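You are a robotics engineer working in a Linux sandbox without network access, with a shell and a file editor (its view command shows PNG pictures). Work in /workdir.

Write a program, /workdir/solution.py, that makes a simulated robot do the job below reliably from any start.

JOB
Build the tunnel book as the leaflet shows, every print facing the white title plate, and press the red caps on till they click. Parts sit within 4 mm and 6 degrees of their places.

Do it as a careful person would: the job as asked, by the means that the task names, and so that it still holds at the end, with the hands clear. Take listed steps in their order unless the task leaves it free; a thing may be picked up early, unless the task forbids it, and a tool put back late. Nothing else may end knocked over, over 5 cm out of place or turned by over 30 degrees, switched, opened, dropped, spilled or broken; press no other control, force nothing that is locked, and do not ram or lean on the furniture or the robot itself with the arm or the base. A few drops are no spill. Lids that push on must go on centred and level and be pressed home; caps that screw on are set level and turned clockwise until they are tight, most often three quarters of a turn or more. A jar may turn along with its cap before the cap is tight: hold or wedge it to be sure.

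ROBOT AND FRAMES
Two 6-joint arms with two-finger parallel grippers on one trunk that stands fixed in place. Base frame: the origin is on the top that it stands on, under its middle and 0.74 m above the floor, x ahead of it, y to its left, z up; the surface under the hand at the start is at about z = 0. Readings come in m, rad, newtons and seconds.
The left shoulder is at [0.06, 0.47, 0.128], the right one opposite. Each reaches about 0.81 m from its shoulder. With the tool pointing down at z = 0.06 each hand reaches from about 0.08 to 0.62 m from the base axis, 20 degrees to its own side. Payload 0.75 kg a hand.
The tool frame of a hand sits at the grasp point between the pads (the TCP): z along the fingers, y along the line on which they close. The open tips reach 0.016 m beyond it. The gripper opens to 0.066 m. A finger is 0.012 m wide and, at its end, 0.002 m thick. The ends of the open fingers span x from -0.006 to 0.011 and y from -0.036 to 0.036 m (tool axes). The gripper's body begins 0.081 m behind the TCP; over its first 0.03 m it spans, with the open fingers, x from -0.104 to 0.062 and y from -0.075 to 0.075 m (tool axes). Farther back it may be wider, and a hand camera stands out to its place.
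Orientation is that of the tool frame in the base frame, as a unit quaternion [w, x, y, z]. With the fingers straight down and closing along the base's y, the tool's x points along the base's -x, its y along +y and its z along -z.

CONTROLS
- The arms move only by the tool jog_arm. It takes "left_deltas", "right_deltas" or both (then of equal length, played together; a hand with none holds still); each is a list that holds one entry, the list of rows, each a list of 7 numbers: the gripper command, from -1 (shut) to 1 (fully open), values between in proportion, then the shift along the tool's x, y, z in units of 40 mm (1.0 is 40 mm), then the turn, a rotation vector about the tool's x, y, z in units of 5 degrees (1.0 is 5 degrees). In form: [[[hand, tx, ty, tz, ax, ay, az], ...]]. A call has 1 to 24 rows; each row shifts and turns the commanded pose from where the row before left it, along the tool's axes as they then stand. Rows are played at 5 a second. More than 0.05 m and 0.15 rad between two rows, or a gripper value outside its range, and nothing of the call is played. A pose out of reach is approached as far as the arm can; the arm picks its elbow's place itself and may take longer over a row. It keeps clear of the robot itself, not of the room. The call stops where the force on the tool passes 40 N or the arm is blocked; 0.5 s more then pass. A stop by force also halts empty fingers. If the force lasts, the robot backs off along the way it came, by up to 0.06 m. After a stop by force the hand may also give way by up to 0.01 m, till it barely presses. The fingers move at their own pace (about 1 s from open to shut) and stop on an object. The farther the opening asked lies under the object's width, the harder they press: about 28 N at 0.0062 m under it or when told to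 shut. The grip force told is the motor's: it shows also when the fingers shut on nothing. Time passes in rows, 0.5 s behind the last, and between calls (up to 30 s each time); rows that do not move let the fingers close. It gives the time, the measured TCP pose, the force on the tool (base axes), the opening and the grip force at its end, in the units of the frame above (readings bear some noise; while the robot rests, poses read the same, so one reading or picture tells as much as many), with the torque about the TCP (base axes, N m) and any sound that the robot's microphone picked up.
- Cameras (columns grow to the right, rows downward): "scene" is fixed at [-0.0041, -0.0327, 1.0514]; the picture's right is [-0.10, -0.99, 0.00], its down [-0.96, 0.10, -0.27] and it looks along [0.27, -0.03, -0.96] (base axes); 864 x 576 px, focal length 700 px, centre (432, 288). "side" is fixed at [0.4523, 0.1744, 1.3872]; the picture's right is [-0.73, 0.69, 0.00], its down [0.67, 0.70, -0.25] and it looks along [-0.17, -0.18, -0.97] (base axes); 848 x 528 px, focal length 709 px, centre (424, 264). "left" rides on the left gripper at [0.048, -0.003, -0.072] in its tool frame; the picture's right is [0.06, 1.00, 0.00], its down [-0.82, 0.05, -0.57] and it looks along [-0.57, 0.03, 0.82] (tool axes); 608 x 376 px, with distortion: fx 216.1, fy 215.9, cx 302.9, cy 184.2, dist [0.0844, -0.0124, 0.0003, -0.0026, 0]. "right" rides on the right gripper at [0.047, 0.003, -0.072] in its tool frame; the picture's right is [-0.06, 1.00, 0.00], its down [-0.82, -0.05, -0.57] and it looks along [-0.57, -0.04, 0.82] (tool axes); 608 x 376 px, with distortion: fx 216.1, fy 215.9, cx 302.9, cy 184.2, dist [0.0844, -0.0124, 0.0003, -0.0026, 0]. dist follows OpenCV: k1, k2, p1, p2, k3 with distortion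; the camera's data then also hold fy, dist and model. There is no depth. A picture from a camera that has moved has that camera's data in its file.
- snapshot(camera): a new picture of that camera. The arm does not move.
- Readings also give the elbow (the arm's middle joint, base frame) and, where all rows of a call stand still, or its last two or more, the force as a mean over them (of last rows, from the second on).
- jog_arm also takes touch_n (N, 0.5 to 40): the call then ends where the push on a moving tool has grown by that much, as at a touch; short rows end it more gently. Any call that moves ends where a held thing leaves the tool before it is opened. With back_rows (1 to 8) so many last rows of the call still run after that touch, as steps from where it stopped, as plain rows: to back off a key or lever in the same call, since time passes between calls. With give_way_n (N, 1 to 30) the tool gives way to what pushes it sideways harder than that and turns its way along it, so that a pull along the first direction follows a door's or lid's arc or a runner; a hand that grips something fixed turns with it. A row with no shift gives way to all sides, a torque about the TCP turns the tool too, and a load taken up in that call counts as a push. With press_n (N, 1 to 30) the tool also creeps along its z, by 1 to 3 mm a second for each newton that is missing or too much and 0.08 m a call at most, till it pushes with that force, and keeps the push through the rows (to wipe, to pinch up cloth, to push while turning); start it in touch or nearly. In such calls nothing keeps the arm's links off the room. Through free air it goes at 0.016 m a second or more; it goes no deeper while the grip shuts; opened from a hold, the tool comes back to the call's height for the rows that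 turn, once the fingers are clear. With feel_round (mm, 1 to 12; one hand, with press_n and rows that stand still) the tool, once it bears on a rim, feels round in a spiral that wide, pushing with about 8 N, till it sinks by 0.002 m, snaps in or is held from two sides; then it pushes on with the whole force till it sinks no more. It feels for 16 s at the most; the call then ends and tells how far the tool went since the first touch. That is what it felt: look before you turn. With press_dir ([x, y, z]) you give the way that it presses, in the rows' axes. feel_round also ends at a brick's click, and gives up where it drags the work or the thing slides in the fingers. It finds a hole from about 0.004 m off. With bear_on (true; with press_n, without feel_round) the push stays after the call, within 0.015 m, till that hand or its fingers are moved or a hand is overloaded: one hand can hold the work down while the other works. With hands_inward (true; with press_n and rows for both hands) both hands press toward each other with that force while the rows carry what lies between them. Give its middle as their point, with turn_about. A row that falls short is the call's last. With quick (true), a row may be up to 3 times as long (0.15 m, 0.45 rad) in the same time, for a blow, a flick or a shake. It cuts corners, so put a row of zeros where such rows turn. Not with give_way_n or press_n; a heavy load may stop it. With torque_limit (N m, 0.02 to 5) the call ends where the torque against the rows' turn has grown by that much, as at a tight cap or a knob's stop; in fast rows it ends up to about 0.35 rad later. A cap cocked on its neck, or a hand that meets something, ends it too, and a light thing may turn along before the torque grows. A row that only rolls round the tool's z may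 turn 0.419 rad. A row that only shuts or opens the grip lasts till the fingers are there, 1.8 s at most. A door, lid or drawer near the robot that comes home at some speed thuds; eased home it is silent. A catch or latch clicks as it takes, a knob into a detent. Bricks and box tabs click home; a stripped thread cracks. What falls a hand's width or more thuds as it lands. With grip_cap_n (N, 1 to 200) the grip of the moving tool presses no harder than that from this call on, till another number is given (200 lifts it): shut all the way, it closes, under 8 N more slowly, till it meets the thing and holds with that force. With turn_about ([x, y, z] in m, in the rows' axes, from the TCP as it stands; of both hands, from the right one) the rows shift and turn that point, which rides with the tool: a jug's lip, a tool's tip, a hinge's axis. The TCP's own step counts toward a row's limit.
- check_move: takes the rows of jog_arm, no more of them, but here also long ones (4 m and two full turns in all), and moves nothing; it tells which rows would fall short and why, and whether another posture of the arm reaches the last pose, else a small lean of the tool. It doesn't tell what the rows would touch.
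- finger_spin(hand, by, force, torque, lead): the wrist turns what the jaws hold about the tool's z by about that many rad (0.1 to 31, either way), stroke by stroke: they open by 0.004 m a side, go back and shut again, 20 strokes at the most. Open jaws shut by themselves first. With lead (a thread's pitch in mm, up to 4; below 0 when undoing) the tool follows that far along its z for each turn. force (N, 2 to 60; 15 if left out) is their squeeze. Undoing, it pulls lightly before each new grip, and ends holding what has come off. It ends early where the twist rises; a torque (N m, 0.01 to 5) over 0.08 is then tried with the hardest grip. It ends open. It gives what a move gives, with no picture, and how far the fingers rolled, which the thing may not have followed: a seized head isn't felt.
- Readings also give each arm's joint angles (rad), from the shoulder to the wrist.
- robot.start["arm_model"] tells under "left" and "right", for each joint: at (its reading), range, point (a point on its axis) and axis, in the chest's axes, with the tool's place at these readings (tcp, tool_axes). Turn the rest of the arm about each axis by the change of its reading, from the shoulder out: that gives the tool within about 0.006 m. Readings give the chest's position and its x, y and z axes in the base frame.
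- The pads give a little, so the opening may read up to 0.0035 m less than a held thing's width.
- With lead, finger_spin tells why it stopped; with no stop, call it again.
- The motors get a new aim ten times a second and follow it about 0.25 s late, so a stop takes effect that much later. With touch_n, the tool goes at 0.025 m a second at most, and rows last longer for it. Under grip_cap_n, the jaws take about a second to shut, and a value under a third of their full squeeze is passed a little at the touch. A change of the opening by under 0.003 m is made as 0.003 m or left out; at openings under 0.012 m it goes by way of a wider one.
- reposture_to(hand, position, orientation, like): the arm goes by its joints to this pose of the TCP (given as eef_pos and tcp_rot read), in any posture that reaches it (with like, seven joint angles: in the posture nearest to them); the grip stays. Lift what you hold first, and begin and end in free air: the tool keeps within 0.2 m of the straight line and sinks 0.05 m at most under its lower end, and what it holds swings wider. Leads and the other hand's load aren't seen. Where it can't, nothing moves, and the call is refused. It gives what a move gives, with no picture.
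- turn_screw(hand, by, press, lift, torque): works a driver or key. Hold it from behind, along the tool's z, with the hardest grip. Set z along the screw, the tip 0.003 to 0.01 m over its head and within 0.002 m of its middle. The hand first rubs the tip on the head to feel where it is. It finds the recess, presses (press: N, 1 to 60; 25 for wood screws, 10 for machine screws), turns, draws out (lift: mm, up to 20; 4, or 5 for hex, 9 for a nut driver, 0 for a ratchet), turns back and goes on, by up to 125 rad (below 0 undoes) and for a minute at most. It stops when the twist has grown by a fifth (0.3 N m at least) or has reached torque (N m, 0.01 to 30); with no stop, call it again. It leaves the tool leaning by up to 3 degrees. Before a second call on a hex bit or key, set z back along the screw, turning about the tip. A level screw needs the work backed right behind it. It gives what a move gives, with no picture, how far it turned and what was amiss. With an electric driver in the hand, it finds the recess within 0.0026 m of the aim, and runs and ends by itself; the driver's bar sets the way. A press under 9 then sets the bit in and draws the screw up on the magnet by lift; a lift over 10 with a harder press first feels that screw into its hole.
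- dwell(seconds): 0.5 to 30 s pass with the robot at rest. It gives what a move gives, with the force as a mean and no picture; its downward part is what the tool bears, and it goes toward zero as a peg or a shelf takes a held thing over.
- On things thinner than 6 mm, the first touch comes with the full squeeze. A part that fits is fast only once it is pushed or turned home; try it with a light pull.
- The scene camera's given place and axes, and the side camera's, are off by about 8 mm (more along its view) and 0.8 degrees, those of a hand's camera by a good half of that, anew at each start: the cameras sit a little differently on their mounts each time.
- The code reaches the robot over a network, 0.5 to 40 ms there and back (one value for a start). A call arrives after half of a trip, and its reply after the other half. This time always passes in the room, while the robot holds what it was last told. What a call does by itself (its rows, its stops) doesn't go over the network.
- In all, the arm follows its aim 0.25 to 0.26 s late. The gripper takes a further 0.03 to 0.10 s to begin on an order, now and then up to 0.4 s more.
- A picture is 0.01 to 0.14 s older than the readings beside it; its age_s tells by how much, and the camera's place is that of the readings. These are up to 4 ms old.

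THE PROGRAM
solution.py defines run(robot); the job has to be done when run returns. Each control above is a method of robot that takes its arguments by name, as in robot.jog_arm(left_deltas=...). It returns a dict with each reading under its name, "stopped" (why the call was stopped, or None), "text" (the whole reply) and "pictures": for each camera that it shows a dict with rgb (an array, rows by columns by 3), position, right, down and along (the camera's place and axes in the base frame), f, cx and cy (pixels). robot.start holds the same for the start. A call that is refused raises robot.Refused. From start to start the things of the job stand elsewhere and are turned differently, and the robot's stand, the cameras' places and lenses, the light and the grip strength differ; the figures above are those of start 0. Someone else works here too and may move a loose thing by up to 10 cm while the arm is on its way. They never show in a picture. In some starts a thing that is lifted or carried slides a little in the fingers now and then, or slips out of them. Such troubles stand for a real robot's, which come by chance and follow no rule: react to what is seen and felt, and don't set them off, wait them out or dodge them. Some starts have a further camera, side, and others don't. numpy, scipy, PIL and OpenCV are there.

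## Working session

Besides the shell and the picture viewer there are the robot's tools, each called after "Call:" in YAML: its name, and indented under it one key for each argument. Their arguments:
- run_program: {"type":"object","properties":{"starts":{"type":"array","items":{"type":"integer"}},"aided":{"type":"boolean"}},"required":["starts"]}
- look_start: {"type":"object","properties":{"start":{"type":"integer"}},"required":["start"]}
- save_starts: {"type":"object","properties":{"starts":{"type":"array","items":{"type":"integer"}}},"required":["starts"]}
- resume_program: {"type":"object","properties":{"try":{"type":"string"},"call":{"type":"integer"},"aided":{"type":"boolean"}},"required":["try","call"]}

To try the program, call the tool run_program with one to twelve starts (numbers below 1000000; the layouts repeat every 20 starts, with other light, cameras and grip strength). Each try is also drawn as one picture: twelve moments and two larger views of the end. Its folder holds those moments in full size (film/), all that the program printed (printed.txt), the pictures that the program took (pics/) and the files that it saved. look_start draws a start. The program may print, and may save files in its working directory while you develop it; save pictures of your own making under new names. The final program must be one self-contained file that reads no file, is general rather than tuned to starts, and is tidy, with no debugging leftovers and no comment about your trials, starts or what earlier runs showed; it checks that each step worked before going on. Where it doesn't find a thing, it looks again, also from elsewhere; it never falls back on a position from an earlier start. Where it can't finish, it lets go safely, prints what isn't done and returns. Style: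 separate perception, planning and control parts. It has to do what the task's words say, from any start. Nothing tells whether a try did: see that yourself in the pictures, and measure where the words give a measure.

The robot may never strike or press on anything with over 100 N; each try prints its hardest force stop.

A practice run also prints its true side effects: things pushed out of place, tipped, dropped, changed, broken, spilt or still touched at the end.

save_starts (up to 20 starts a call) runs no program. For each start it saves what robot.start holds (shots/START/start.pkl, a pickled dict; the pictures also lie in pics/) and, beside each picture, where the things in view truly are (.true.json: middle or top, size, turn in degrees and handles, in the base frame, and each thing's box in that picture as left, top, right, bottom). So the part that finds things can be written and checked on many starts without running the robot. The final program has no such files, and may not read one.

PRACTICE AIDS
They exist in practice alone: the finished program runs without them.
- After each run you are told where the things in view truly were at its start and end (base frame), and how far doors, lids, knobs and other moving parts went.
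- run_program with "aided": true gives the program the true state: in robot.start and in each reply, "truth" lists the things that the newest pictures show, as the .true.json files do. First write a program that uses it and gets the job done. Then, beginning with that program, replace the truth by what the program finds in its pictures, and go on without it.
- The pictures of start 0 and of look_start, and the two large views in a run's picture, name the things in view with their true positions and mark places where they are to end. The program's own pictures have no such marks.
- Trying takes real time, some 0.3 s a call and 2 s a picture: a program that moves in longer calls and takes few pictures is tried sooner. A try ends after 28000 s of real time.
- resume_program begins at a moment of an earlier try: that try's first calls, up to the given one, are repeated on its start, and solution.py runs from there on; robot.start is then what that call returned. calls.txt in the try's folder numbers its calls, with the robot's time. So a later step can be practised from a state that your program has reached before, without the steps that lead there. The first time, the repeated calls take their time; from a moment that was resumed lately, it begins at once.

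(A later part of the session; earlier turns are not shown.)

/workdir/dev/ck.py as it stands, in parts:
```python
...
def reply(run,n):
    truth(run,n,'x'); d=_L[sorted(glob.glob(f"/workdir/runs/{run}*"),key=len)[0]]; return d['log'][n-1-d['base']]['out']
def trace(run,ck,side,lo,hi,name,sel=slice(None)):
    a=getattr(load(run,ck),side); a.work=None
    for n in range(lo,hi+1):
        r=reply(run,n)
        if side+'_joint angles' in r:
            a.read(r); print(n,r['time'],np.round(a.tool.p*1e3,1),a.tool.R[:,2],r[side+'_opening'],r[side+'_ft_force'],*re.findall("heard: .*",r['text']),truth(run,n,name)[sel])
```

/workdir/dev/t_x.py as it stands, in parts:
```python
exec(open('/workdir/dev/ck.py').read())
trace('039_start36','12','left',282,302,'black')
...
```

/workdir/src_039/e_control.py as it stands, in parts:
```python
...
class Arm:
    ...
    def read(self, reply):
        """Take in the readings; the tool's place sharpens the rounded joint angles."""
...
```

```bash
cd /workdir && cat src/b_vision.py; cat dev/build.sh; ls dev; cat dev/wrap*.py 2>/dev/null | head -120
```

```text
# ======================================================================================
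# Perception: pictures, outlines, and the fit of one to the other
# ======================================================================================

WARMTH, BLUE, RED, REDNESS, ANY = range(5)
Outline = namedtuple("Outline", "points tangents sides channels")
Outline.__doc__ = "Points on edges, with the side on which the named colour channel is higher."
Box = namedtuple("Box", "pose half")


def join(outlines):
    return Outline(*(np.concatenate(field) for field in zip(*outlines)))


def placed(outline, pose):
    return Outline(pose(outline.points), outline.tangents @ pose.R.T, outline.sides @ pose.R.T,
                   outline.channels)


def line(a, b, count, side, channel):
    a, b = np.array(a, float), np.array(b, float)
    points = a + np.outer((np.arange(count) + 0.5) / count, b - a)
    return Outline(points, np.tile(unit(b - a), (count, 1)), np.tile(side, (count, 1)).astype(float),
                   np.full(count, channel))


def arc(centre, radius, count, outward, channel, middle=0.0, span=2 * np.pi):
    angles = middle + span * ((np.arange(count) + 0.5) / count - 0.5)
    spokes = np.c_[np.cos(angles), np.sin(angles), np.zeros(count)]
    return Outline(centre + radius * spokes, np.cross(Z, spokes), outward * spokes, np.full(count, channel))


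def rectangle_sides(low, high):
    """The ends and the outward normal of each side of a rectangle."""
    (x0, y0), (x1, y1) = low[:2], high[:2]
    return [((x0, y0), (x0, y1), -X), ((x1, y0), (x1, y1), X),
            ((x0, y0), (x1, y0), -Y), ((x0, y1), (x1, y1), Y)]


def block_outline(block, eye, spacing, channel):
    """The silhouette of a low block against what it stands on."""
    lines = []
    for a, b, normal in rectangle_sides(*block):
        z = block[0][2] if (eye[:2] - a) @ normal[:2] > 0 else block[1][2]
        count = max(4, int(np.linalg.norm(np.subtract(b, a)) / spacing))
        lines.append(line((*a, z), (*b, z), count, -normal, channel))
    return join(lines)


def cylinder_sides(radius, z0, z1, eye, count, channel):
    """The two silhouette lines of a cylinder about the z axis."""
    bearing = np.arctan2(eye[1], eye[0])
    spread = np.arccos(min(1.0, radius / max(np.hypot(eye[0], eye[1]), 1e-9)))
    spokes = [np.array([np.cos(a), np.sin(a), 0]) for a in (bearing - spread, bearing + spread)]
    return join([line(radius * s + Z * z0, radius * s + Z * z1, count, -s, channel) for s in spokes])


def silhouette(solid, eye, count, channel):
    """The outline of a convex solid, given by points on it."""
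    middle = solid.mean(0)
    ahead = unit(middle - eye)
    right = unit(np.cross(ahead, np.eye(3)[np.abs(ahead).argmin()]))
    rays = solid - eye
    flat = rays @ np.c_[right, np.cross(ahead, right)] / (rays @ ahead)[:, None]
    ring = cv2.convexHull(flat.astype(np.float32), returnPoints=False)[:, 0]
    ring = np.r_[ring, ring[0]]
    lengths = np.r_[0, np.cumsum(np.linalg.norm(np.diff(flat[ring], axis=0), axis=1))]
    marks = (np.arange(count) + 0.5) / count * lengths[-1]
    k = np.searchsorted(lengths, marks) - 1
    a, b = solid[ring[k]], solid[ring[k + 1]]
    points = a + (b - a) * ((marks - lengths[k]) / np.diff(lengths)[k])[:, None]
    return Outline(points, unit(b - a), middle - points, np.full(count, channel))


def revolved(profile):
    """Points on a solid of revolution about the z axis, given by radii and heights."""
    return np.concatenate([arc(Z * height, radius, 40, 1, ANY).points for radius, height in profile])


def corners(low, high):
    return np.stack(np.meshgrid(*zip(low, high), indexing="ij"), -1).reshape(-1, 3)


def box_between(low, high):
    return Box(Pose(np.add(low, high) / 2), np.subtract(high, low) / 2)


def moved(pose, box):
    return Box(pose @ box.pose, box.half)


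def entry(eye, rays, box):
    """At which multiple of each ray from the eye a box is entered; infinity for those that miss it."""
    origin, rays = (eye - box.pose.p) @ box.pose.R, rays @ box.pose.R
    rays = np.where(np.abs(rays) < 1e-9, 1e-9, rays)
    t0, t1 = (-box.half - origin) / rays, (box.half - origin) / rays
    enter, leave = np.minimum(t0, t1).max(-1), np.maximum(t0, t1).min(-1)
    return np.where((enter < leave) & (enter > 0), enter, np.inf)


def hidden(eye, points, boxes):
    """Which points lie behind a box. A box doesn't hide what lies on or in itself."""
    result = np.zeros(len(points), bool)
    for box in boxes:
        result |= (entry(eye, points - eye, box) < 1) & (gaps(points, [box]) > 0.002)
    return result


def gaps(points, boxes):
    """About how far each point lies outside the nearest box."""
    return np.min([(np.abs((points - pose.p) @ pose.R) - half).max(-1) for pose, half in boxes], 0)


class View:
    """A picture with the pose of its camera."""

    def __init__(self, picture, pose):
        self.pose = pose
        self.rgb = np.asarray(picture["rgb"])
        self.focal = np.array([picture["f"], picture.get("fy", picture["f"])])
        self.centre = np.array([picture["cx"], picture["cy"]])
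        self.lens = np.array(picture.get("dist", np.zeros(5)), float)
        self.smooth = cv2.GaussianBlur(self.rgb.astype(np.float32), (0, 0), 0.8)
        self.range = np.zeros(self.rgb.shape[:2], np.float32)
        self.range[4:-4, 4:-4] = 10.0

    def project(self, points):
        local = (np.asarray(points, float) - self.pose.p) @ self.pose.R
        depth = np.maximum(local[..., 2], 1e-3)
        x, y = local[..., 0] / depth, local[..., 1] / depth
        k1, k2, p1, p2, k3 = self.lens
        r2 = np.minimum(x * x + y * y, 4.0)
        gain = 1 + r2 * (k1 + r2 * (k2 + r2 * k3))
        bent = np.stack([x * gain + 2 * p1 * x * y + p2 * (r2 + 2 * x * x),
                         y * gain + p1 * (r2 + 2 * y * y) + 2 * p2 * x * y], -1)
        return bent * self.focal + self.centre

    def rays(self, pixels):
        pixels = np.asarray(pixels, float)
        matrix = np.array([[self.focal[0], 0, self.centre[0]], [0, self.focal[1], self.centre[1]], [0, 0, 1]])
        flat = cv2.undistortPointsIter(pixels.reshape(-1, 1, 2), matrix, self.lens, None, None, (3, 30, 1e-6))
        flat = flat.reshape(pixels.shape)
        return unit(np.concatenate([flat, np.ones(flat.shape[:-1] + (1,))], -1) @ self.pose.R.T)

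    def on_level(self, pixels, z):
        rays = self.rays(pixels)
        return self.pose.p + rays * ((z - self.pose.p[2]) / np.minimum(rays[..., 2], -1e-3))[..., None]

    @staticmethod
    def sample(image, pixels, interpolation=cv2.INTER_LINEAR):
        """The image's values at an array of pixels of any shape."""
        count = pixels.size // 2
        grid = np.resize(np.clip(pixels, -100, 2000).astype(np.float32), (count // 256 + 1, 256, 2))
        values = cv2.remap(image, grid, None, interpolation).reshape(-1, *image.shape[2:])
        return values[:count].reshape(pixels.shape[:-1] + image.shape[2:])

    def colours(self, points):
        return self.sample(self.smooth, self.project(points))

    def depths(self, points):
        return (points - self.pose.p) @ self.pose.R[:, 2]

    def shows(self, points, pixels):
        depths = self.depths(points)
        return (depths > 0.02) & (depths < self.sample(self.range, pixels, cv2.INTER_NEAREST))

    def sees(self, points, boxes=()):
        return self.shows(points, self.project(points)) & ~hidden(self.pose.p, points, boxes)

    def blank_out(self, solids, margin):
        """Leave out what lies behind these convex sets of points."""
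        cover = np.full_like(self.range, 10.0)
        for depth, k in sorted(((float(self.depths(solid).min()), k) for k, solid in enumerate(solids)), reverse=True):
            hull = cv2.convexHull(np.clip(self.project(solids[k]), -3000, 3000).astype(np.int32))
            cv2.fillConvexPoly(cover, hull, depth)
            cv2.polylines(cover, [hull], True, depth, 2 * margin)
        self.range = np.minimum(self.range, cover)

    def normals(self, outline):
        """Where an outline's points fall in the picture, and the normals to their high side."""
        pixels = self.project(outline.points)
        along = unit(self.project(outline.points + 1e-4 * outline.tangents) - pixels)
        normals = along[..., ::-1] * (-1, 1)
        side = ((self.project(outline.points + 1e-4 * outline.sides) - pixels) * normals).sum(-1)
        return pixels, normals * np.where(side < 0, -1, 1)[..., None]

    @staticmethod
    def strength(change, channels):
        """How well a change of colour across an edge suits the edge's channel."""
        red, green, blue = np.moveaxis(change, -1, 0)
        contrast = np.sqrt((red ** 2 + green ** 2 + blue ** 2) / 3 + (red - blue) ** 2 + (red - green) ** 2)
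        return np.choose(channels, [red - blue, blue, red, red - green + 0.5 * np.abs(green), contrast])

    def support(self, outline, shifts, rotations, width):
        """How well the picture bears out an outline at each of many poses, from -1 to 1."""
        points, tangents, sides = (np.einsum("nij,pj->npi", rotations, field) for field in outline[:3])
        points = points + shifts[:, None]
        pixels, normals = self.normals(Outline(points, tangents, sides, None))
        change = self.sample(self.smooth, pixels + width * normals) - self.sample(self.smooth, pixels - width * normals)
        strength = self.strength(change, outline.channels)
        return (strength / (np.abs(strength) + 25) * self.shows(points, pixels)).mean(1)

    def edge_profiles(self, outline, reach):
        """The strength of the expected edge across each outline point, at half-pixel steps."""
        pixels, normals = self.normals(outline)
        offsets = np.arange(-reach - 1, reach + 1.01, 0.5)
        across = pixels[:, None] + offsets[None, :, None] * normals[:, None]
        along = np.c_[-normals[:, 1], normals[:, 0]][:, None]
        colours = np.mean([self.sample(self.smooth, across + s * along, cv2.INTER_CUBIC) for s in (-0.8, 0, 0.8)], 0)
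        return pixels, normals, offsets[1:-1], self.strength(colours[:, 2:] - colours[:, :-2], outline.channels[:, None])

    def match(self, outline, reach, boxes=()):
        """The outline points that have an edge within reach: points, edge pixels, normals, number tried."""
        shown = self.sees(outline.points, boxes)
        outline = Outline(*(field[shown] for field in outline))
        if not shown.any():
            return outline.points, np.zeros((0, 2)), np.zeros((0, 2)), 0
        pixels, normals, offsets, strength = self.edge_profiles(outline, reach)
        before, here, after = strength[:, :-2], strength[:, 1:-1], strength[:, 2:]
        peaks = np.where((here >= before) & (here > after), here, 0)
        rows = np.arange(len(peaks))
        best = np.argmax(peaks * np.exp(-0.5 * (offsets[1:-1] / reach) ** 2), 1)
        a, b, c = before[rows, best], here[rows, best], after[rows, best]
        shift = offsets[1:-1][best] + 0.25 * (a - c) / np.minimum(a - 2 * b + c, -1e-6)
        found = peaks[rows, best] > 3.0
        return outline.points[found], (pixels + shift[:, None] * normals)[found], normals[found], len(rows)

    def misfit(self, points, edges, normals, pivot):
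        """How far the edges lie from the points (px), and how a nudge of the points moves them."""
        pixels = self.project(points)
        slope = np.stack([((self.project(points + 1e-5 * axis) - pixels) * normals).sum(1) / 1e-5
                          for axis in np.eye(3)], 1)
        return ((edges - pixels) * normals).sum(1), np.c_[slope, np.cross(points - pivot, slope)]


Fit = namedtuple("Fit", "pose information agreeing tried")
EDGE_NOISE = 0.6


def edge_equations(misses, slopes, reach):
    weights = 1 / (1 + (misses / (0.22 * reach)) ** 2) / EDGE_NOISE ** 2
    return slopes.T @ (slopes * weights[:, None]), slopes.T @ (weights * misses)


def fit_camera(view, outline_from, boxes, prior, reaches):
    """Move a view's camera so that a known outline lies on the picture's edges."""
    start = view.pose
    for reach in reaches:
        points, edges, normals, tried = view.match(outline_from(view.pose.p), reach, boxes)
        for _ in range(3):
            misses, slopes = view.misfit(points, edges, normals, view.pose.p)
            information, pull = edge_equations(misses, -slopes, reach)
            view.pose = view.pose.nudged(np.linalg.solve(information + prior, pull + prior @ view.pose.step_to(start)))
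    return Fit(view.pose, information, int((np.abs(misses) < 0.8).sum()), tried)


def fit_thing(views, outline_from, start, boxes, prior, reaches, pivot=None):
    """Move a thing so that its outline lies on the edges of one or more pictures.

    The prior tells how far the thing may shift and turn about the pivot, a point of the kit frame.
    """
    first = pose = Pose(start.p if pivot is None else pivot)
    thing = first.inverse() @ start
    for reach in reaches:
        matches = [view.match(placed(outline_from((pose @ thing).inverse()(view.pose.p)), pose @ thing), reach, boxes)
                   for view in views]
        own = [pose.inverse()(match[0]) for match in matches]
        for _ in range(3):
            terms = [view.misfit(pose(points), match[1], match[2], pose.p)
                     for view, points, match in zip(views, own, matches)]
            misses, slopes = (np.concatenate(field) for field in zip(*terms))
            information, pull = edge_equations(misses, slopes, reach)
            pose = pose.nudged(np.linalg.solve(information + prior, pull + prior @ pose.step_to(first)))
    return Fit(pose @ thing, information, int((np.abs(misses) < 0.8).sum()), sum(match[3] for match in matches))


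def search_thing(views, outline_from, start, frame, steps, count=3, width=1.5):
    """The best of many poses of a thing, each a step of shifts along and turns about a frame's axes."""
    turns = Rotation.from_rotvec(steps[:, 3:] @ frame.R.T).as_matrix()
    shifts, rotations = frame.p + steps[:, :3] @ frame.R.T + turns @ (start.p - frame.p), turns @ start.R
    scores = np.zeros(len(steps))
    for view in views:
        outline = outline_from(start.inverse()(view.pose.p))
        for part in np.array_split(np.arange(len(steps)), len(steps) // 2000 + 1):
            scores[part] += view.support(outline, shifts[part], rotations[part], width)
    return [Pose(shifts[k], rotations[k]) for k in np.argsort(-scores)[:count]]


def sweep(reaches, paces):
    """A grid of steps that go so far either way in each of the six coordinates."""
    axes = [np.arange(-count, count + 1) * pace for pace, count in zip(paces, np.round(np.divide(reaches, paces)))]
    return np.stack(np.meshgrid(*axes, indexing="ij"), -1).reshape(-1, 6)


def level_sweep(reach, pace):
    return sweep((reach, reach, 0, 0, 0, 0), [pace] * 6)


def scatter(spreads, count):
    """Random steps with these spreads in the six coordinates."""
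    return np.random.default_rng(0).normal(size=(count, 6)) * spreads


def trust(shifts, turns, axes=np.eye(3)):
    """The information matrix of a pose known to within these shifts and turns along the given axes."""
    frame = np.kron(np.eye(2), axes)
    return frame @ np.diag(1 / np.r_[np.broadcast_to(shifts, 3), np.broadcast_to(turns, 3)] ** 2) @ frame.T


# --------------------------------------------------------------------------------------
# The kit's fixtures, and the calibration of an arm against them
# --------------------------------------------------------------------------------------

def fixture_outline(eye, slots=(), holes=HOLES):
    """The edges of base, holder, rack and board as seen from a place, with the empty slots and holes."""
    parts = [block_outline(HOLDER, eye, 0.015, WARMTH), block_outline(RACK, eye, 0.015, WARMTH)]
    parts += [arc(np.r_[hole, BASE_Z], HOLE_RADIUS, 14, 1, WARMTH) for hole in holes]
    parts += [line((*a, BASE_Z), (*b, BASE_Z), 5, -normal, BLUE) for a, b, normal in rectangle_sides(*PLATE)]
    parts += [line((*a, FLOOR_Z), (*b, FLOOR_Z), 30, normal, ANY) for a, b, normal in rectangle_sides(*BOARD)]
    for rim, top in zip(rectangle_sides(*FENCE), rectangle_sides(*BASE)):
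        slopes = [((a - eye[:2]) @ normal[:2]) / (eye[2] - z) for (a, _, normal), z in ((rim, FENCE[1][2]), (top, BASE_Z))]
        (a, b, normal), z = (rim, FLOOR_Z) if slopes[0] < 0 else (rim, FENCE[1][2]) if slopes[0] > slopes[1] else (top, BASE_Z)
        parts.append(line((*a, z), (*b, z), 14, -normal, WARMTH))
    for x in slots:
        for s in (-1, 1):
            lip = np.array([x + s * SLOT_HALF[0], 0, BASE_Z - SLOT_CHAMFER])
            parts.append(line(lip - 0.052 * Y, lip + 0.052 * Y, 8, s * X, WARMTH))
    return join(parts)


def search_kit(view):
    """Where the kit stands in the frame of a view that looks down on it, to a few millimetres."""
    cell, size = 0.003, 360
    axis = (np.arange(size) - size // 2) * cell
    middle = view.on_level(view.centre, 0.033)
    grid = np.stack(np.broadcast_arrays(middle[0] + axis[:, None], middle[1] + axis[None], 0.033), -1)
    pixels = view.project(grid)
    colours = view.sample(view.smooth, pixels)
    shown = cv2.erode(view.shows(grid, pixels).astype(np.uint8), np.ones((5, 5), np.uint8))
    warmth = cv2.GaussianBlur((colours[..., 0] - colours[..., 2]) / (colours.sum(-1) + 60), (0, 0), 1.3)
    slope = np.stack(np.gradient(warmth), -1) * shown[..., None]
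    slope = (slope / (np.linalg.norm(slope, axis=-1, keepdims=True) + 0.012)).astype(np.float32)
    outline = join([block_outline(block, Z, 0.004, WARMTH) for block in (FENCE, HOLDER, RACK)]
                   + [arc(np.r_[hole, 0], HOLE_RADIUS, 14, 1, WARMTH) for hole in HOLES])
    half, best = 120, (-1.0, None)
    for yaw in np.radians(np.arange(-24, 24.1, 2)):
        for scale in (0.95, 1.0, 1.05):
            turned = placed(outline, Pose(R=turn(Z * yaw)))
            cells = np.round(turned.points[:, :2] * scale / cell).astype(int) + half
            stencil = np.zeros((2 * half + 1, 2 * half + 1, 2), np.float32)
            stencil[cells[:, 0], cells[:, 1]] = turned.sides[:, :2]
            score = cv2.matchTemplate(slope, stencil, cv2.TM_CCORR)
            i, j = np.unravel_index(score.argmax(), score.shape)
            if score[i, j] > best[0]:
                best = score[i, j], Pose(grid[i + half, j + half] * (1, 1, 0), turn(Z * yaw))
    return best[1]


class Calibration:
    """Where an arm's tool and camera truly are in the kit frame, given its motors' readings.

    The unknowns are the kit's place and turn, the joints' offsets, the sag of shoulder and
    elbow, and the error of the camera's mount.
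    """

    KIT, OFFSETS, SAG, MOUNT = slice(0, 6), slice(6, 12), slice(12, 14), slice(14, 20)
    SPREAD = np.r_[0.04, 0.04, 0.002, 0.002, 0.002, 0.05, 0.001, [0.03] * 5, 0.004, 0.004, [0.006] * 3, [0.008] * 3]
    UNMODELLED = np.diag(np.r_[[0.0003] * 3, [0.0015] * 3] ** 2)

    def __init__(self, chain, mount):
        self.chain, self.mount = chain, mount
        self.restart(Pose())

    def restart(self, kit):
        self.expected = np.zeros(20)
        self.expected[self.KIT] = Pose().step_to(kit)
        self.expected[self.SAG] = -0.002, 0.010
        self.values = self.expected.copy()
        self.covariance = np.diag(self.SPREAD ** 2)
        self.sightings = []

    def bend(self, q, values):
        """How far the links stand from the motors' angles."""
        bend = values[self.OFFSETS].copy()
        bend[1:3] += values[self.SAG] * (np.sin(q[1] + 0.2), np.sin(q[1] + q[2]))
        return bend

    def kit(self):
        return Pose().nudged(self.values[self.KIT])

    def tool(self, q, values=None):
        values = self.values if values is None else values
        return Pose().nudged(values[self.KIT]).inverse() @ self.chain.pose(q + self.bend(q, values))

    def camera(self, q, values=None):
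        values = self.values if values is None else values
        return self.tool(q, values) @ self.mount.nudged(values[self.MOUNT])

    def solve(self, tool, seed=None):
        """The motor angles that truly bring the tool to a pose, or None."""
        target = self.kit() @ tool
        seed = self.chain.usual_posture(target) if seed is None else seed
        links = self.chain.solve(target, seed + self.bend(seed, self.values))
        if links is None:
            return None
        q = links - self.bend(links - self.bend(links, self.values), self.values)
        return q if self.chain.allows(q) else None

    def slopes(self, q):
        camera = self.camera(q)
        return np.stack([camera.step_to(self.camera(q, self.values + 1e-4 * e)) / 1e-4 for e in np.eye(20)], 1)

    def camera_doubt(self, q):
        """The covariance of the camera's predicted pose."""
        slopes = self.slopes(q)
        return slopes @ self.covariance @ slopes.T + self.UNMODELLED

    def add(self, q, fit):
        """Take in a camera pose that was measured against the kit."""
        doubt = np.linalg.inv(fit.information + trust(0.05, 0.2)) + self.UNMODELLED
        self.sightings.append((q, fit.pose, np.linalg.inv(doubt), self.slopes(q)))
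        if len(self.sightings) < 8:
            self.sightings = [(q, pose, weight, self.slopes(q)) for q, pose, weight, _ in self.sightings]
        for _ in range(2):
            information = np.diag(1 / self.SPREAD ** 2)
            pull = information @ (self.expected - self.values)
            for q, pose, weight, slopes in self.sightings:
                miss = self.camera(q).step_to(pose)
                weight = weight / (1 + miss @ weight @ miss / 25) if len(self.sightings) > 4 else weight
                information += slopes.T @ weight @ slopes
                pull += slopes.T @ weight @ miss
            self.covariance = np.linalg.inv(information)
            self.values = self.values + self.covariance @ pull
#!/bin/bash
# usage: [RESUME=runs/x/ck_y.pkl] build.sh files...
cd /workdir; cat "$@" dev/z_dev.py > solution.py
if [ -n "$RESUME" ]; then echo "RESUME = '/workdir/$RESUME'" >> solution.py; else echo "RESUME = None" >> solution.py; fi
python3 -c "import ast;ast.parse(open('solution.py').read())"
D.pkl
G.pkl
b.sh
ba.py
build.sh
c9.sh
cam.py
capset.py
ck.py
ed.py
j.sh
kin.py
last.sh
lib.py
lib0.py
mont.py
sum.sh
t1.py
t_arm.py
t_arm2.py
t_b.py
t_ba.py
t_cap.py
t_cap2.py
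t_cap3.py
t_card.py
t_cardstat.py
t_edge.py
t_find.py
t_fing.py
t_fr.py
t_fr2.py
t_fr3.py
t_fr4.py
t_fr5.py
t_hand.py
t_kp.py
t_lag.py
t_low.py
t_mask.py
t_pil.py
t_pin.py
t_plan.py
t_push.py
t_q.py
t_rail.py
t_ramp.py
t_s.py
t_search.py
t_wall.py
t_way.py
t_x.py
x1.py
x2.py
x3.py
x4.py
x5.py
x6.py
x7.py
x8.py
x9.py
xc.py
xw.py
z_dev.py
```

```bash
cd /workdir && cat dev/z_dev.py; sed -n '/STEP 12/,$p' runs/039_start36/dbg.txt | cut -c1-170 | head -50
```

```text
# ---------------------------------------------------------------- development wrapper
import pickle, time, sys, traceback, io, os
class Recorder:
    def __init__(s, robot):
        s._r = robot; s.start = robot.start; s.Refused = robot.Refused; s.log = []; s.base = 0; s.time = 0.0
    def __getattr__(s, name):
        def call(**kw):
            try: out = getattr(s._r, name)(**kw)
            except s.Refused as e:
                s.log.append(dict(name=name, kw=kw, refused=str(e))); raise
            keep = dict(out); keep['pictures'] = {c: {k: v for k, v in p.items() if k != 'rgb'} for c, p in out.get('pictures', {}).items()}
            s.log.append(dict(name=name, kw=kw, out=keep)); s.time = out.get('time', s.time)
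            for c, p in out.get('pictures', {}).items():
                os.makedirs('im', exist_ok=True); cv2.imwrite('im/%04d.png' % ncall(), np.asarray(p['rgb'])[..., ::-1])
            return out
        return call
    def save(s):
        pickle.dump(dict(start=s.start, log=s.log, base=s.base), open('log.pkl', 'wb'))
_LOG = []; _REC = [None]; _VIEWS = {}
def ncall(): return _REC[0].base + len(_REC[0].log)
def dbg(*a):
    _LOG.append(f'[{ncall()} {_REC[0].time:.0f}s] ' + ' '.join(np.array2string(x, precision=1, suppress_small=True, max_line_width=250) if isinstance(x, np.ndarray) else f'{x:.2f}' if isinstance(x, float) else str(x) for x in a))
def keep(view, **more):
    _VIEWS[ncall()] = dict(p=view.pose.p, R=view.pose.R, focal=view.focal, centre=view.centre, lens=view.lens, **{k: (v.p, v.R) if isinstance(v, Pose) else v for k, v in more.items()})
class _P(pickle.Pickler):
    def persistent_id(s, o):
        if isinstance(o, Recorder): return 'robot'
        if isinstance(o, type) and globals().get(o.__name__) is o and o.__module__ == __name__: return 'class ' + o.__name__
class _U(pickle.Unpickler):
    def persistent_load(s, k): return _REC[0] if k == 'robot' else globals()[k[6:]]
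def checkpoint(name, obj):
    dbg('CHECKPOINT', name, ncall())
    with open(f'ck_{name}.pkl', 'wb') as f: _P(f).dump((ncall(), obj))
def fixup(B):
    for p in B.world.parts: p.__dict__.setdefault("snapped", False); p.__dict__.setdefault("pressed", p.snapped)
    for a in B.world.arms: a.__dict__.setdefault("work", None)
def restore():
    with open(RESUME, 'rb') as f: _REC[0].base, obj = _U(f).load()
    fixup(obj); return obj
_inner = run
def run(robot):
    r = Recorder(robot); _REC[0] = r
    try: _inner(r)
    except BaseException:
        dbg(traceback.format_exc()); print("EXC")
    finally:
        r.save(); open('dbg.txt', 'w').write('\n'.join(_LOG) + '\n'); pickle.dump(_VIEWS, open('views.pkl', 'wb'))
[260 405s] STEP 12 the black card 0
[261 406s]   go left [-10. 230. 159.] 11
[263 410s]     settled 0 [ 0.8  0.4 -0.8]
[264 411s]     settled 0 [-0.3  0.5 -0.1]
[265 412s]   gripped 2.10
[267 414s]   go left [-51.5  13.2 170. ] 22
[270 420s]   base [0. 0. 0. 0. 0. 0.] [-0.4  0.  -0.4 -0.2  0.8 -0.9]
[270 420s]   in hand 66 72 [-0.1 -0.6  0.1 -0.5 -4.1 -3.8] at [-54.7  -3.8  71.7]
[273 422s]     settled 2 [ 0.2 -0.1  0.1  0.3 -0.1  0.3]
[275 425s]     tap [-50.7  50.3  40.9]
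[276 426s]     tap [-50.9  48.7  40.9]
[277 428s]     tap [-51.5  48.3  40.8]
[278 429s]     tap [-52.   48.5  40.8]
[279 431s]     tap [-53.6  47.5  40.6]
[280 432s]     tap [-53.9  47.4  40.5]
[281 434s]     tap [-55.2  46.9  39.5]
[282 435s]     tap [-55.8  47.8  38.6]
[282 435s]   peck [-0.8 -7.8 -3.4 -1.8 -5.6 11.9]
[283 437s]   deeper [-1.3 -7.6 -9.4 -1.6 -5.4  5.5]
[284 438s]   dragged [-2.9  2.2 -9.2 -2.9  4.5  5.7]
[285 441s]   level [ 1.3 -2.5 -5.5  1.9 -1.3 -3.6]
[287 441s]   base [0. 0. 0. 0. 0. 0.] [-0.6 -0.1 -0.4  0.   0.8 -1.1]
[287 441s]   in hand 66 77 [-2.1  0.3  0.1  1.6 20.6 -2.4] at [-55.4  -1.6  37.5]
[287 441s]   seen [-0.6 -2.2 -5.3 -0.3 -1.  -3.6]
[290 444s]     settled 2 [0.4 0.1 0.4]
[290 444s]   down [  0.1  -0.7 -15.2   0.3   0.5 -15. ]
[293 446s]   confirm black 11 49 [  0.4  -0.6   0.  -57.  -45.6   2.9] False
[294 447s]   go left [-55.3   0.7 164.2] 3
[298 451s]     settled 2 [-0.2  0.1 -1.3]
[299 452s]     settled 0 [-0.2  0.1  0.4]
[300 453s]   gripped 0.00
[302 455s] TROUBLE a card wasn't gripped
[302 455s] CHECKPOINT t302 302
[302 455s] STEP 12 the black card 1
[302 455s]   go left [-55.   0. 165.] 3
[304 457s]     settled 0 [-0.6  1.1 -0.4]
[306 459s]     settled 1 [ 0.  -0.1 -0.3]
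[307 460s]   gripped 0.00
[309 462s] TROUBLE a card wasn't gripped
[309 462s] CHECKPOINT t309 309
[309 462s] STEP 12 the black card 2
[309 462s]   go left [-55.   0. 165.] 3
[311 464s]     settled 0 [-0.2  0.7  0.5]
[312 466s]     settled 0 [ 0.2 -0.1 -0.3]
[313 467s]   gripped 0.00
[315 469s] TROUBLE a card wasn't gripped
[315 469s] CHECKPOINT t315 315
[315 469s] STEP 12 the black card 3
[315 469s]   go left [-55.   0. 165.] 3
[317 471s]     settled 0 [ 0.2  0.3 -0.8]
```

```bash
cd /workdir && cat > /tmp/a.py <<'E'
exec(open('/workdir/dev/ck.py').read())
trace('039_start36',12,'left',262,296,'card',slice(0,0))
print(reply('039_start36',293).get('truth'))
E
python3 /tmp/a.py 2>&1 | cut -c1-1800
```

```text
262 408.9 [ -8.4 229.8 159.6] [ 0.01 -0.6  -0.8 ] 0.0202 [8.6, -6.0, 0.3] []
263 409.8 [ -9.2 230.4 142.2] [-0.  -0.6 -0.8] 0.0202 [1.8, 1.0, 4.9] []
264 411.2 [-10.4 230.5 118.9] [ 0.  -0.6 -0.8] 0.0202 [1.3, 2.1, 5.8] []
265 412.1 [-10.6 230.3 118.4] [-0.  -0.6 -0.8] 0.0021 [-1.0, 2.8, 4.7] []
266 413.6 [ -9.9 231.1 142.8] [ 0.01 -0.6  -0.8 ] 0.0021 [0.6, -0.2, -9.2] []
267 414.3 [ -9.1 230.7 159.4] [ 0.01 -0.6  -0.8 ] 0.0021 [0.2, -2.0, -8.6] []
268 419.7 [-53.7  13.4 170.5] [-0.01 -0.72 -0.69] 0.0021 [1.3, -0.7, 5.5] []
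271 420.9 [-50.2  14.  162.3] [ 0.   -0.72 -0.69] 0.0021 [1.2, -0.8, 5.9] []
272 421.7 [-51.9  14.  161.5] [-0.   -0.72 -0.69] 0.0021 [-0.4, -0.3, -2.3] []
273 422.4 [-50.7  13.8 162.1] [ 0.   -0.72 -0.69] 0.0021 [-2.1, 3.8, -4.3] []
274 423.5 [-49.9  12.9 156.1] [ 0.   -0.72 -0.7 ] 0.0021 [-4.0, 8.3, 1.3] []
275 424.6 [-48.8  10.7 147.8] [-0.   -0.71 -0.71] 0.0021 [-5.6, 8.2, 1.1] []
276 426.1 [-49.6   9.6 148. ] [-0.01 -0.71 -0.71] 0.0021 [-4.3, 4.3, 2.4] []
277 427.7 [-50.4   9.1 147.9] [-0.01 -0.71 -0.71] 0.0021 [-2.4, 3.8, 2.6] []
278 429.2 [-51.    9.  147.8] [-0.01 -0.71 -0.71] 0.0021 [-2.5, 4.7, 3.0] []
279 430.7 [-52.7   8.3 147.7] [-0.01 -0.71 -0.71] 0.0021 [-3.0, 2.9, 1.7] []
280 432.2 [-53.1   8.2 147.6] [-0.01 -0.71 -0.71] 0.0021 [2.1, 0.2, 5.4] []
281 433.8 [-54.    7.6 146.5] [-0.02 -0.71 -0.71] 0.0021 [-1.2, 2.1, 2.7] []
282 435.3 [-54.6   8.  145.5] [-0.02 -0.7  -0.71] 0.0021 [-3.5, 3.2, 0.6] []
283 436.6 [-56.2   8.  139.4] [ 0.   -0.7  -0.71] 0.0021 [1.9, -1.8, 5.5] []
284 438.5 [-57.7  17.8 139.5] [ 0.   -0.7  -0.71] 0.0021 [7.6, -12.4, -0.3] []
285 440.7 [-54.2   0.6 137.7] [ 0.01 -0.61 -0.79] 0.0021 [-4.3, 13.2, 3.9] []
288 442.1 [-52.3  -1.8 138.4] [ 0.04 -0.62 -0.78] 0.0021 [3.6, 2.3, 16.8] []
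289 442.9 [-53.   -1.4 138. ] [ 0.03 -0.62 -0.78] 0.0021 [-0.3, 2.3, 14.4] []
290 443.6 [-54.2   0.8 127.1] [ 0.02 -0.6  -0.8 ] 0.0021 [0.7, -1.1, 2.4] []
291 444.5 [-55.8   3.2 119.7] [ 0.01 -0.59 -0.81] 0.0132 [-0.8, 3.0, 2.4] []
292 446.0 [-54.    1.4 162.1] [ 0.02 -0.59 -0.81] 0.0132 [0.4, -0.4, -8.6] []
294 447.0 [-54.1   0.6 163.8] [ 0.02 -0.59 -0.8 ] 0.0202 [0.5, -1.9, -6.2] []
295 448.4 [-58.    1.  160.8] [ 0.01 -0.59 -0.8 ] 0.0202 [7.4, -11.0, 1.3] []
296 449.1 [-55.8   1.1 144.8] [ 0.02 -0.59 -0.8 ] 0.0202 [0.0, -0.2, 7.0] []
[{'name': 'black scene card', 'centre': [0.238, 0.012, 0.118], 'size': [0.11, 0.003, 0.105], 'yaw': -90.0, 'tilt': 8, 'foot_top_z': [0.059, 0.178]}, {'name': 'green scene card', 'centre': [0.254, 0.021, 0.077], 'size': [0.11, 0.003, 0.105], 'yaw': -90.0, 'tilt': 3, 'foot_top_z': [0.024, 0.129]}, {'name': 'teal scene card', 'centre': [0.274, 0.021, 0.077], 'size': [0.11, 0.003, 0.105], 'yaw': -90.0, 'tilt': 0, 'foot_top_z': [0.024, 0.129]}, {'name': 'blue scene card', 'centre': [0.296, 0.02, 0.077], 'size': [0.11, 0.003, 0.105], 'yaw': -90.0, 'tilt': 0, 'foot_top_z': [0.024, 0.129]}, {'name': 'purple scene card', 'centre': [0.32, 0.021, 0.077], 'size': [0.11, 0.003, 0.105], 'yaw': -90.0, 'tilt': 2, 'foot_top_z': [0.024, 0.129]}, {'name': 'orange scene card', 'centre': [0.34, 0.02, 0.077], 'size': [0.11, 0.003, 0.105], 'yaw': -90.0, 'tilt': 0, 'foot_top_z': [0.024, 0.129]}, {'name': 'pillar', 'centre': [0.205, -0.13, 0.08], 'size': [0.014, 0.014, 0.123], 'yaw': 90.0, 'tilt': 0, 'foot_top_z': [0.018, 0.141]}, {'name': 'pillar', 'centre': [0.265, -0.13, 0.08], 'size': [0.014, 0.014, 0.123], 'yaw': 90.0, 'tilt': 0, 'foot_top_z': [0.018, 0.141]}, {'name': 'pillar', 'centre': [0.325, -0.13, 0.08], 'size': [0.014, 0.014, 0.123], 'yaw': 90.0, 'tilt':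 0, 'foot_top_z': [0.018, 0.141]}, {'name': 'pillar', 'centre': [0.385, -0.13, 0.08], 'size': [0.014, 0.014, 0.123], 'yaw': 90.0, 'tilt': 0, 'foot_top_z': [0.018, 0.141]}, {'name': 'top rail', 'centre': [0.1, 0.088, 0.005], 'size': [0.032, 0.172, 0.009], 'yaw': 0.0, 'tilt': 0, 'foot_top_z': [0.0, 0.009]}, {'name': 'top rail', 'centre': [0.285, -0.318, 0.023], 'size': [0.032, 0.172, 0.009], 'yaw': -90.0, 'tilt': 0, 'foot_top_z': [0.018, 0.027]}, {'name': 'red end cap', 'centre': [0.185, -0.21, 0.027], 'size': [0.018, 0.018, 0.017], 'y
```

```bash
cd /workdir && grep -E "LOST|slipped" runs/*/dbg.txt | cut -c1-140 | head -40; ls runs | wc -l; ls runs | cut -c1-3 | uniq -c | tail -22 | tr '\n' ' '; du -sh runs; df -h . | tail -1
```

```text
runs/037_start10/dbg.txt:[436 612s] LOST rail 0.00
runs/037_start15/dbg.txt:[428 603s] LOST rail 0.00
42
      1 030       1 031       1 032       1 033       1 034       1 035      12 037      12 038      12 039 3.5G	runs
/dev/vda        252G  5.1G   77G   7% /
```

```bash
cd /workdir && sed -n '/STEP 13 /,$p' runs/039_start34/dbg.txt | grep -v -E "settled|    down" | cut -c1-170 | head -75
```

```text
[284 429s] STEP 13 pillar 1 0
[284 429s] allot pillar [-100]
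[284 429s] shift right pillar [ -20. -150.   18.] [-225.   128.8    0.5] [0. 0. 1.] 0.93
[286 434s]   go right [ -20.  -153.4  160.9] 25
[289 441s]   before pillar 95 99 [ 0.3  1.  -0.1  8.2 -3.1  0.3]
[292 445s]   gripped 12.80
[295 447s]   in hand 57 85 [-0.   1.4 -0.3 24.6 -5.  -3.2] at [ -19.5 -148.4   55.5]
[295 447s]   go right [-221.   126.8   83.9] 49
[299 461s]   in hand 67 87 [ -0.   -0.    0.2 -10.  -14.9   0.9] at [-226.1  127.5   41.6]
[305 469s]   put pillar 84 96 [-0.3 -1.7 -0.9  2.   5.6 -0.1]
[305 469s] allot pillar [85.]
[309 483s]   go left [-226.5  130.2  142.5] 25
[312 489s]   before pillar 92 96 [-0.5 -1.2  1.  -2.   0.1  0. ]
[317 495s]   gripped 12.80
[319 497s]   go left [ 73.1  80.1 109.9] 32
[322 505s]   in hand 41 60 [ 0.4  0.5  0.6  4.3  3.9 -3.4] at [71.2 73.4 68.7]
[332 514s]   in hand 50 60 [ -0.3  -1.3   0.8 -10.1   0.5   1.2] at [72. 76. 42.]
[335 517s]   hole 29 30 [0.4 2.4 0.1]
[338 521s]   dragged [0.8 0.6 0. ] [-0.1 -0.2 -2.3]
[339 522s]   upright [  0.1  -0.1 -11.4]
[340 524s]   lowered [ -0.4  -0.5 -15.6]
[343 527s]   confirm pillar 84 94 [-0.4  0.3 -0.   4.5  3.8  0.1] False
[343 527s] CHECKPOINT 14 343
[343 527s] STEP 14 pillar 2 0
[343 527s] allot pillar [77.4]
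[345 534s]   go right [  39.1 -153.3  160.9] 25
[348 541s]   before pillar 81 96 [ 0.3  0.3  0.4  4.2 -3.9  0.1]
[352 546s]   gripped 12.80
[354 548s]   go right [-74.8  76.  110.7] 62
[358 563s]   in hand 68 82 [  0.   -0.1   1.1 -11.   10.   -7.2] at [-74.1  74.9  66.6]
[364 568s]   in hand 57 83 [  0.9  -0.1  -0.8  -0.7 -25.1  -1.2] at [-71.5  75.   42. ]
[367 572s]   hole 19 20 [-1.  1.  0.]
[370 576s]   dragged [1.  0.2 0. ] [ 2.5 -1.5 -3.4]
[371 577s]   upright [ 5.6 -0.2 -1.7]
[372 579s] TROUBLE a pillar didn't enter its hole
[372 579s] CHECKPOINT t372 372
[372 579s] STEP 14 pillar 2 1
[372 579s]   go right [-75.2  75.7 109.5] 13
[374 582s]   in hand 78 100 [ -6.7   0.1  -0.4   3.1 208.3   5.8] at [-78.8  76.6  65.9]
[381 589s]   in hand 74 100 [  1.3  -0.1  -0.7  -3.2 -28.   -3.1] at [-71.1  74.3  42.1]
[384 593s]   hole 21 21 [-0.7  1.   0. ]
[389 598s]   dragged [1.  0.2 0. ] [ 3.  -1.1 -3.9]
[390 600s]   upright [ 4.8  0.3 -8.9]
[391 601s]   lowered [ 5.   0.5 -9.8]
[392 603s] TROUBLE a pillar didn't enter its hole
[392 603s] CHECKPOINT t392 392
[392 603s] STEP 14 pillar 2 2
[392 603s]   go right [-77.6  75.6 110.7] None
[392 603s] TROUBLE the right arm has no way there
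[392 603s] CHECKPOINT t392 392
[392 603s] STEP 14 pillar 2 3
[393 603s]   in hand 72 101 [-3.3  0.1  1.7  4.7 89.4  1.5] at [-77.5  70.9  54.5]
[393 603s]   go right [  38.9 -155.7  100.1] 35
[396 611s]   in hand 76 101 [ -0.4  -0.8   0.4 -14.6   5.5   1.7] at [  43.3 -146.1   61.1]
[407 622s]   put pillar 75 106 [ 1.6  4.6 -0.   6.9 34.2  0.5]
[408 624s]   go right [  69.1 -202.8  115.4] 29
[411 631s] inspect pillar [  40.3 -149.7   18.4] -> [  49.  -158.5  141.1] [ 0.  0. -1.] 24 93
[411 631s] inspect pillar [  9.3 -94.4  11.7] -> [ -4.6 -92.2  12.6] [ 0.4 -0.6  0.8] 85 129
[411 631s]   go right [  39.2 -230.3  149.9] 9
[413 635s] inspect pillar [  35.4 -107.2   10.6] -> [  40.9 -151.2   18. ] [ 0. -0.  1.] 49 96
[413 635s]   go right [ -30. -300.  250.] 9
[415 640s]   locate right 75 92 [-1.5 -1.5 -0.8  4.6 -2.9 -1.6]
[415 640s]   go right [ -30. -140.  250.] 10
[417 642s]   locate right 155 165 [ 0.  -0.8  0.1  0.9  1.6 -0.4]
[417 642s]   go right [ 187.2 -116.2   67. ] 14
[419 647s] inspect pillar [205.6 -57.1   6.9] -> [ 188.8 -162.4   21.5] [-0.   1.  -0.2] 49 140
[419 647s]   go right [ 204.7 -121.6  107. ] 8
[421 651s] inspect pillar [203.  -58.1  11.2] -> [ 195.  -179.2    6.3] [0.  1.  0.1] 53 140
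[421 651s]   go right [ 178.4 -220.    77.1] 12
[423 657s] inspect pillar [ 197.  -130.7   24.3] -> [ 182.  -130.7    1.2] [ 0.  -1.   0.2] 52 113
[423 657s]   go right [ 167.6 -172.4   77.1] 44
[426 669s] inspect pillar [ 197.1 -146.4   24.2] -> [ 200.9 -255.7    8. ] [-0.   1.   0.1] 37 120
[426 669s]   go right [ 120. -360.  250.] 30
[430 684s]   locate right 66 70 [ 2.2  1.2 -0.6 -2.4  4.8  0.4]
[430 684s]   go right [ 120. -160.  250.] 10
```

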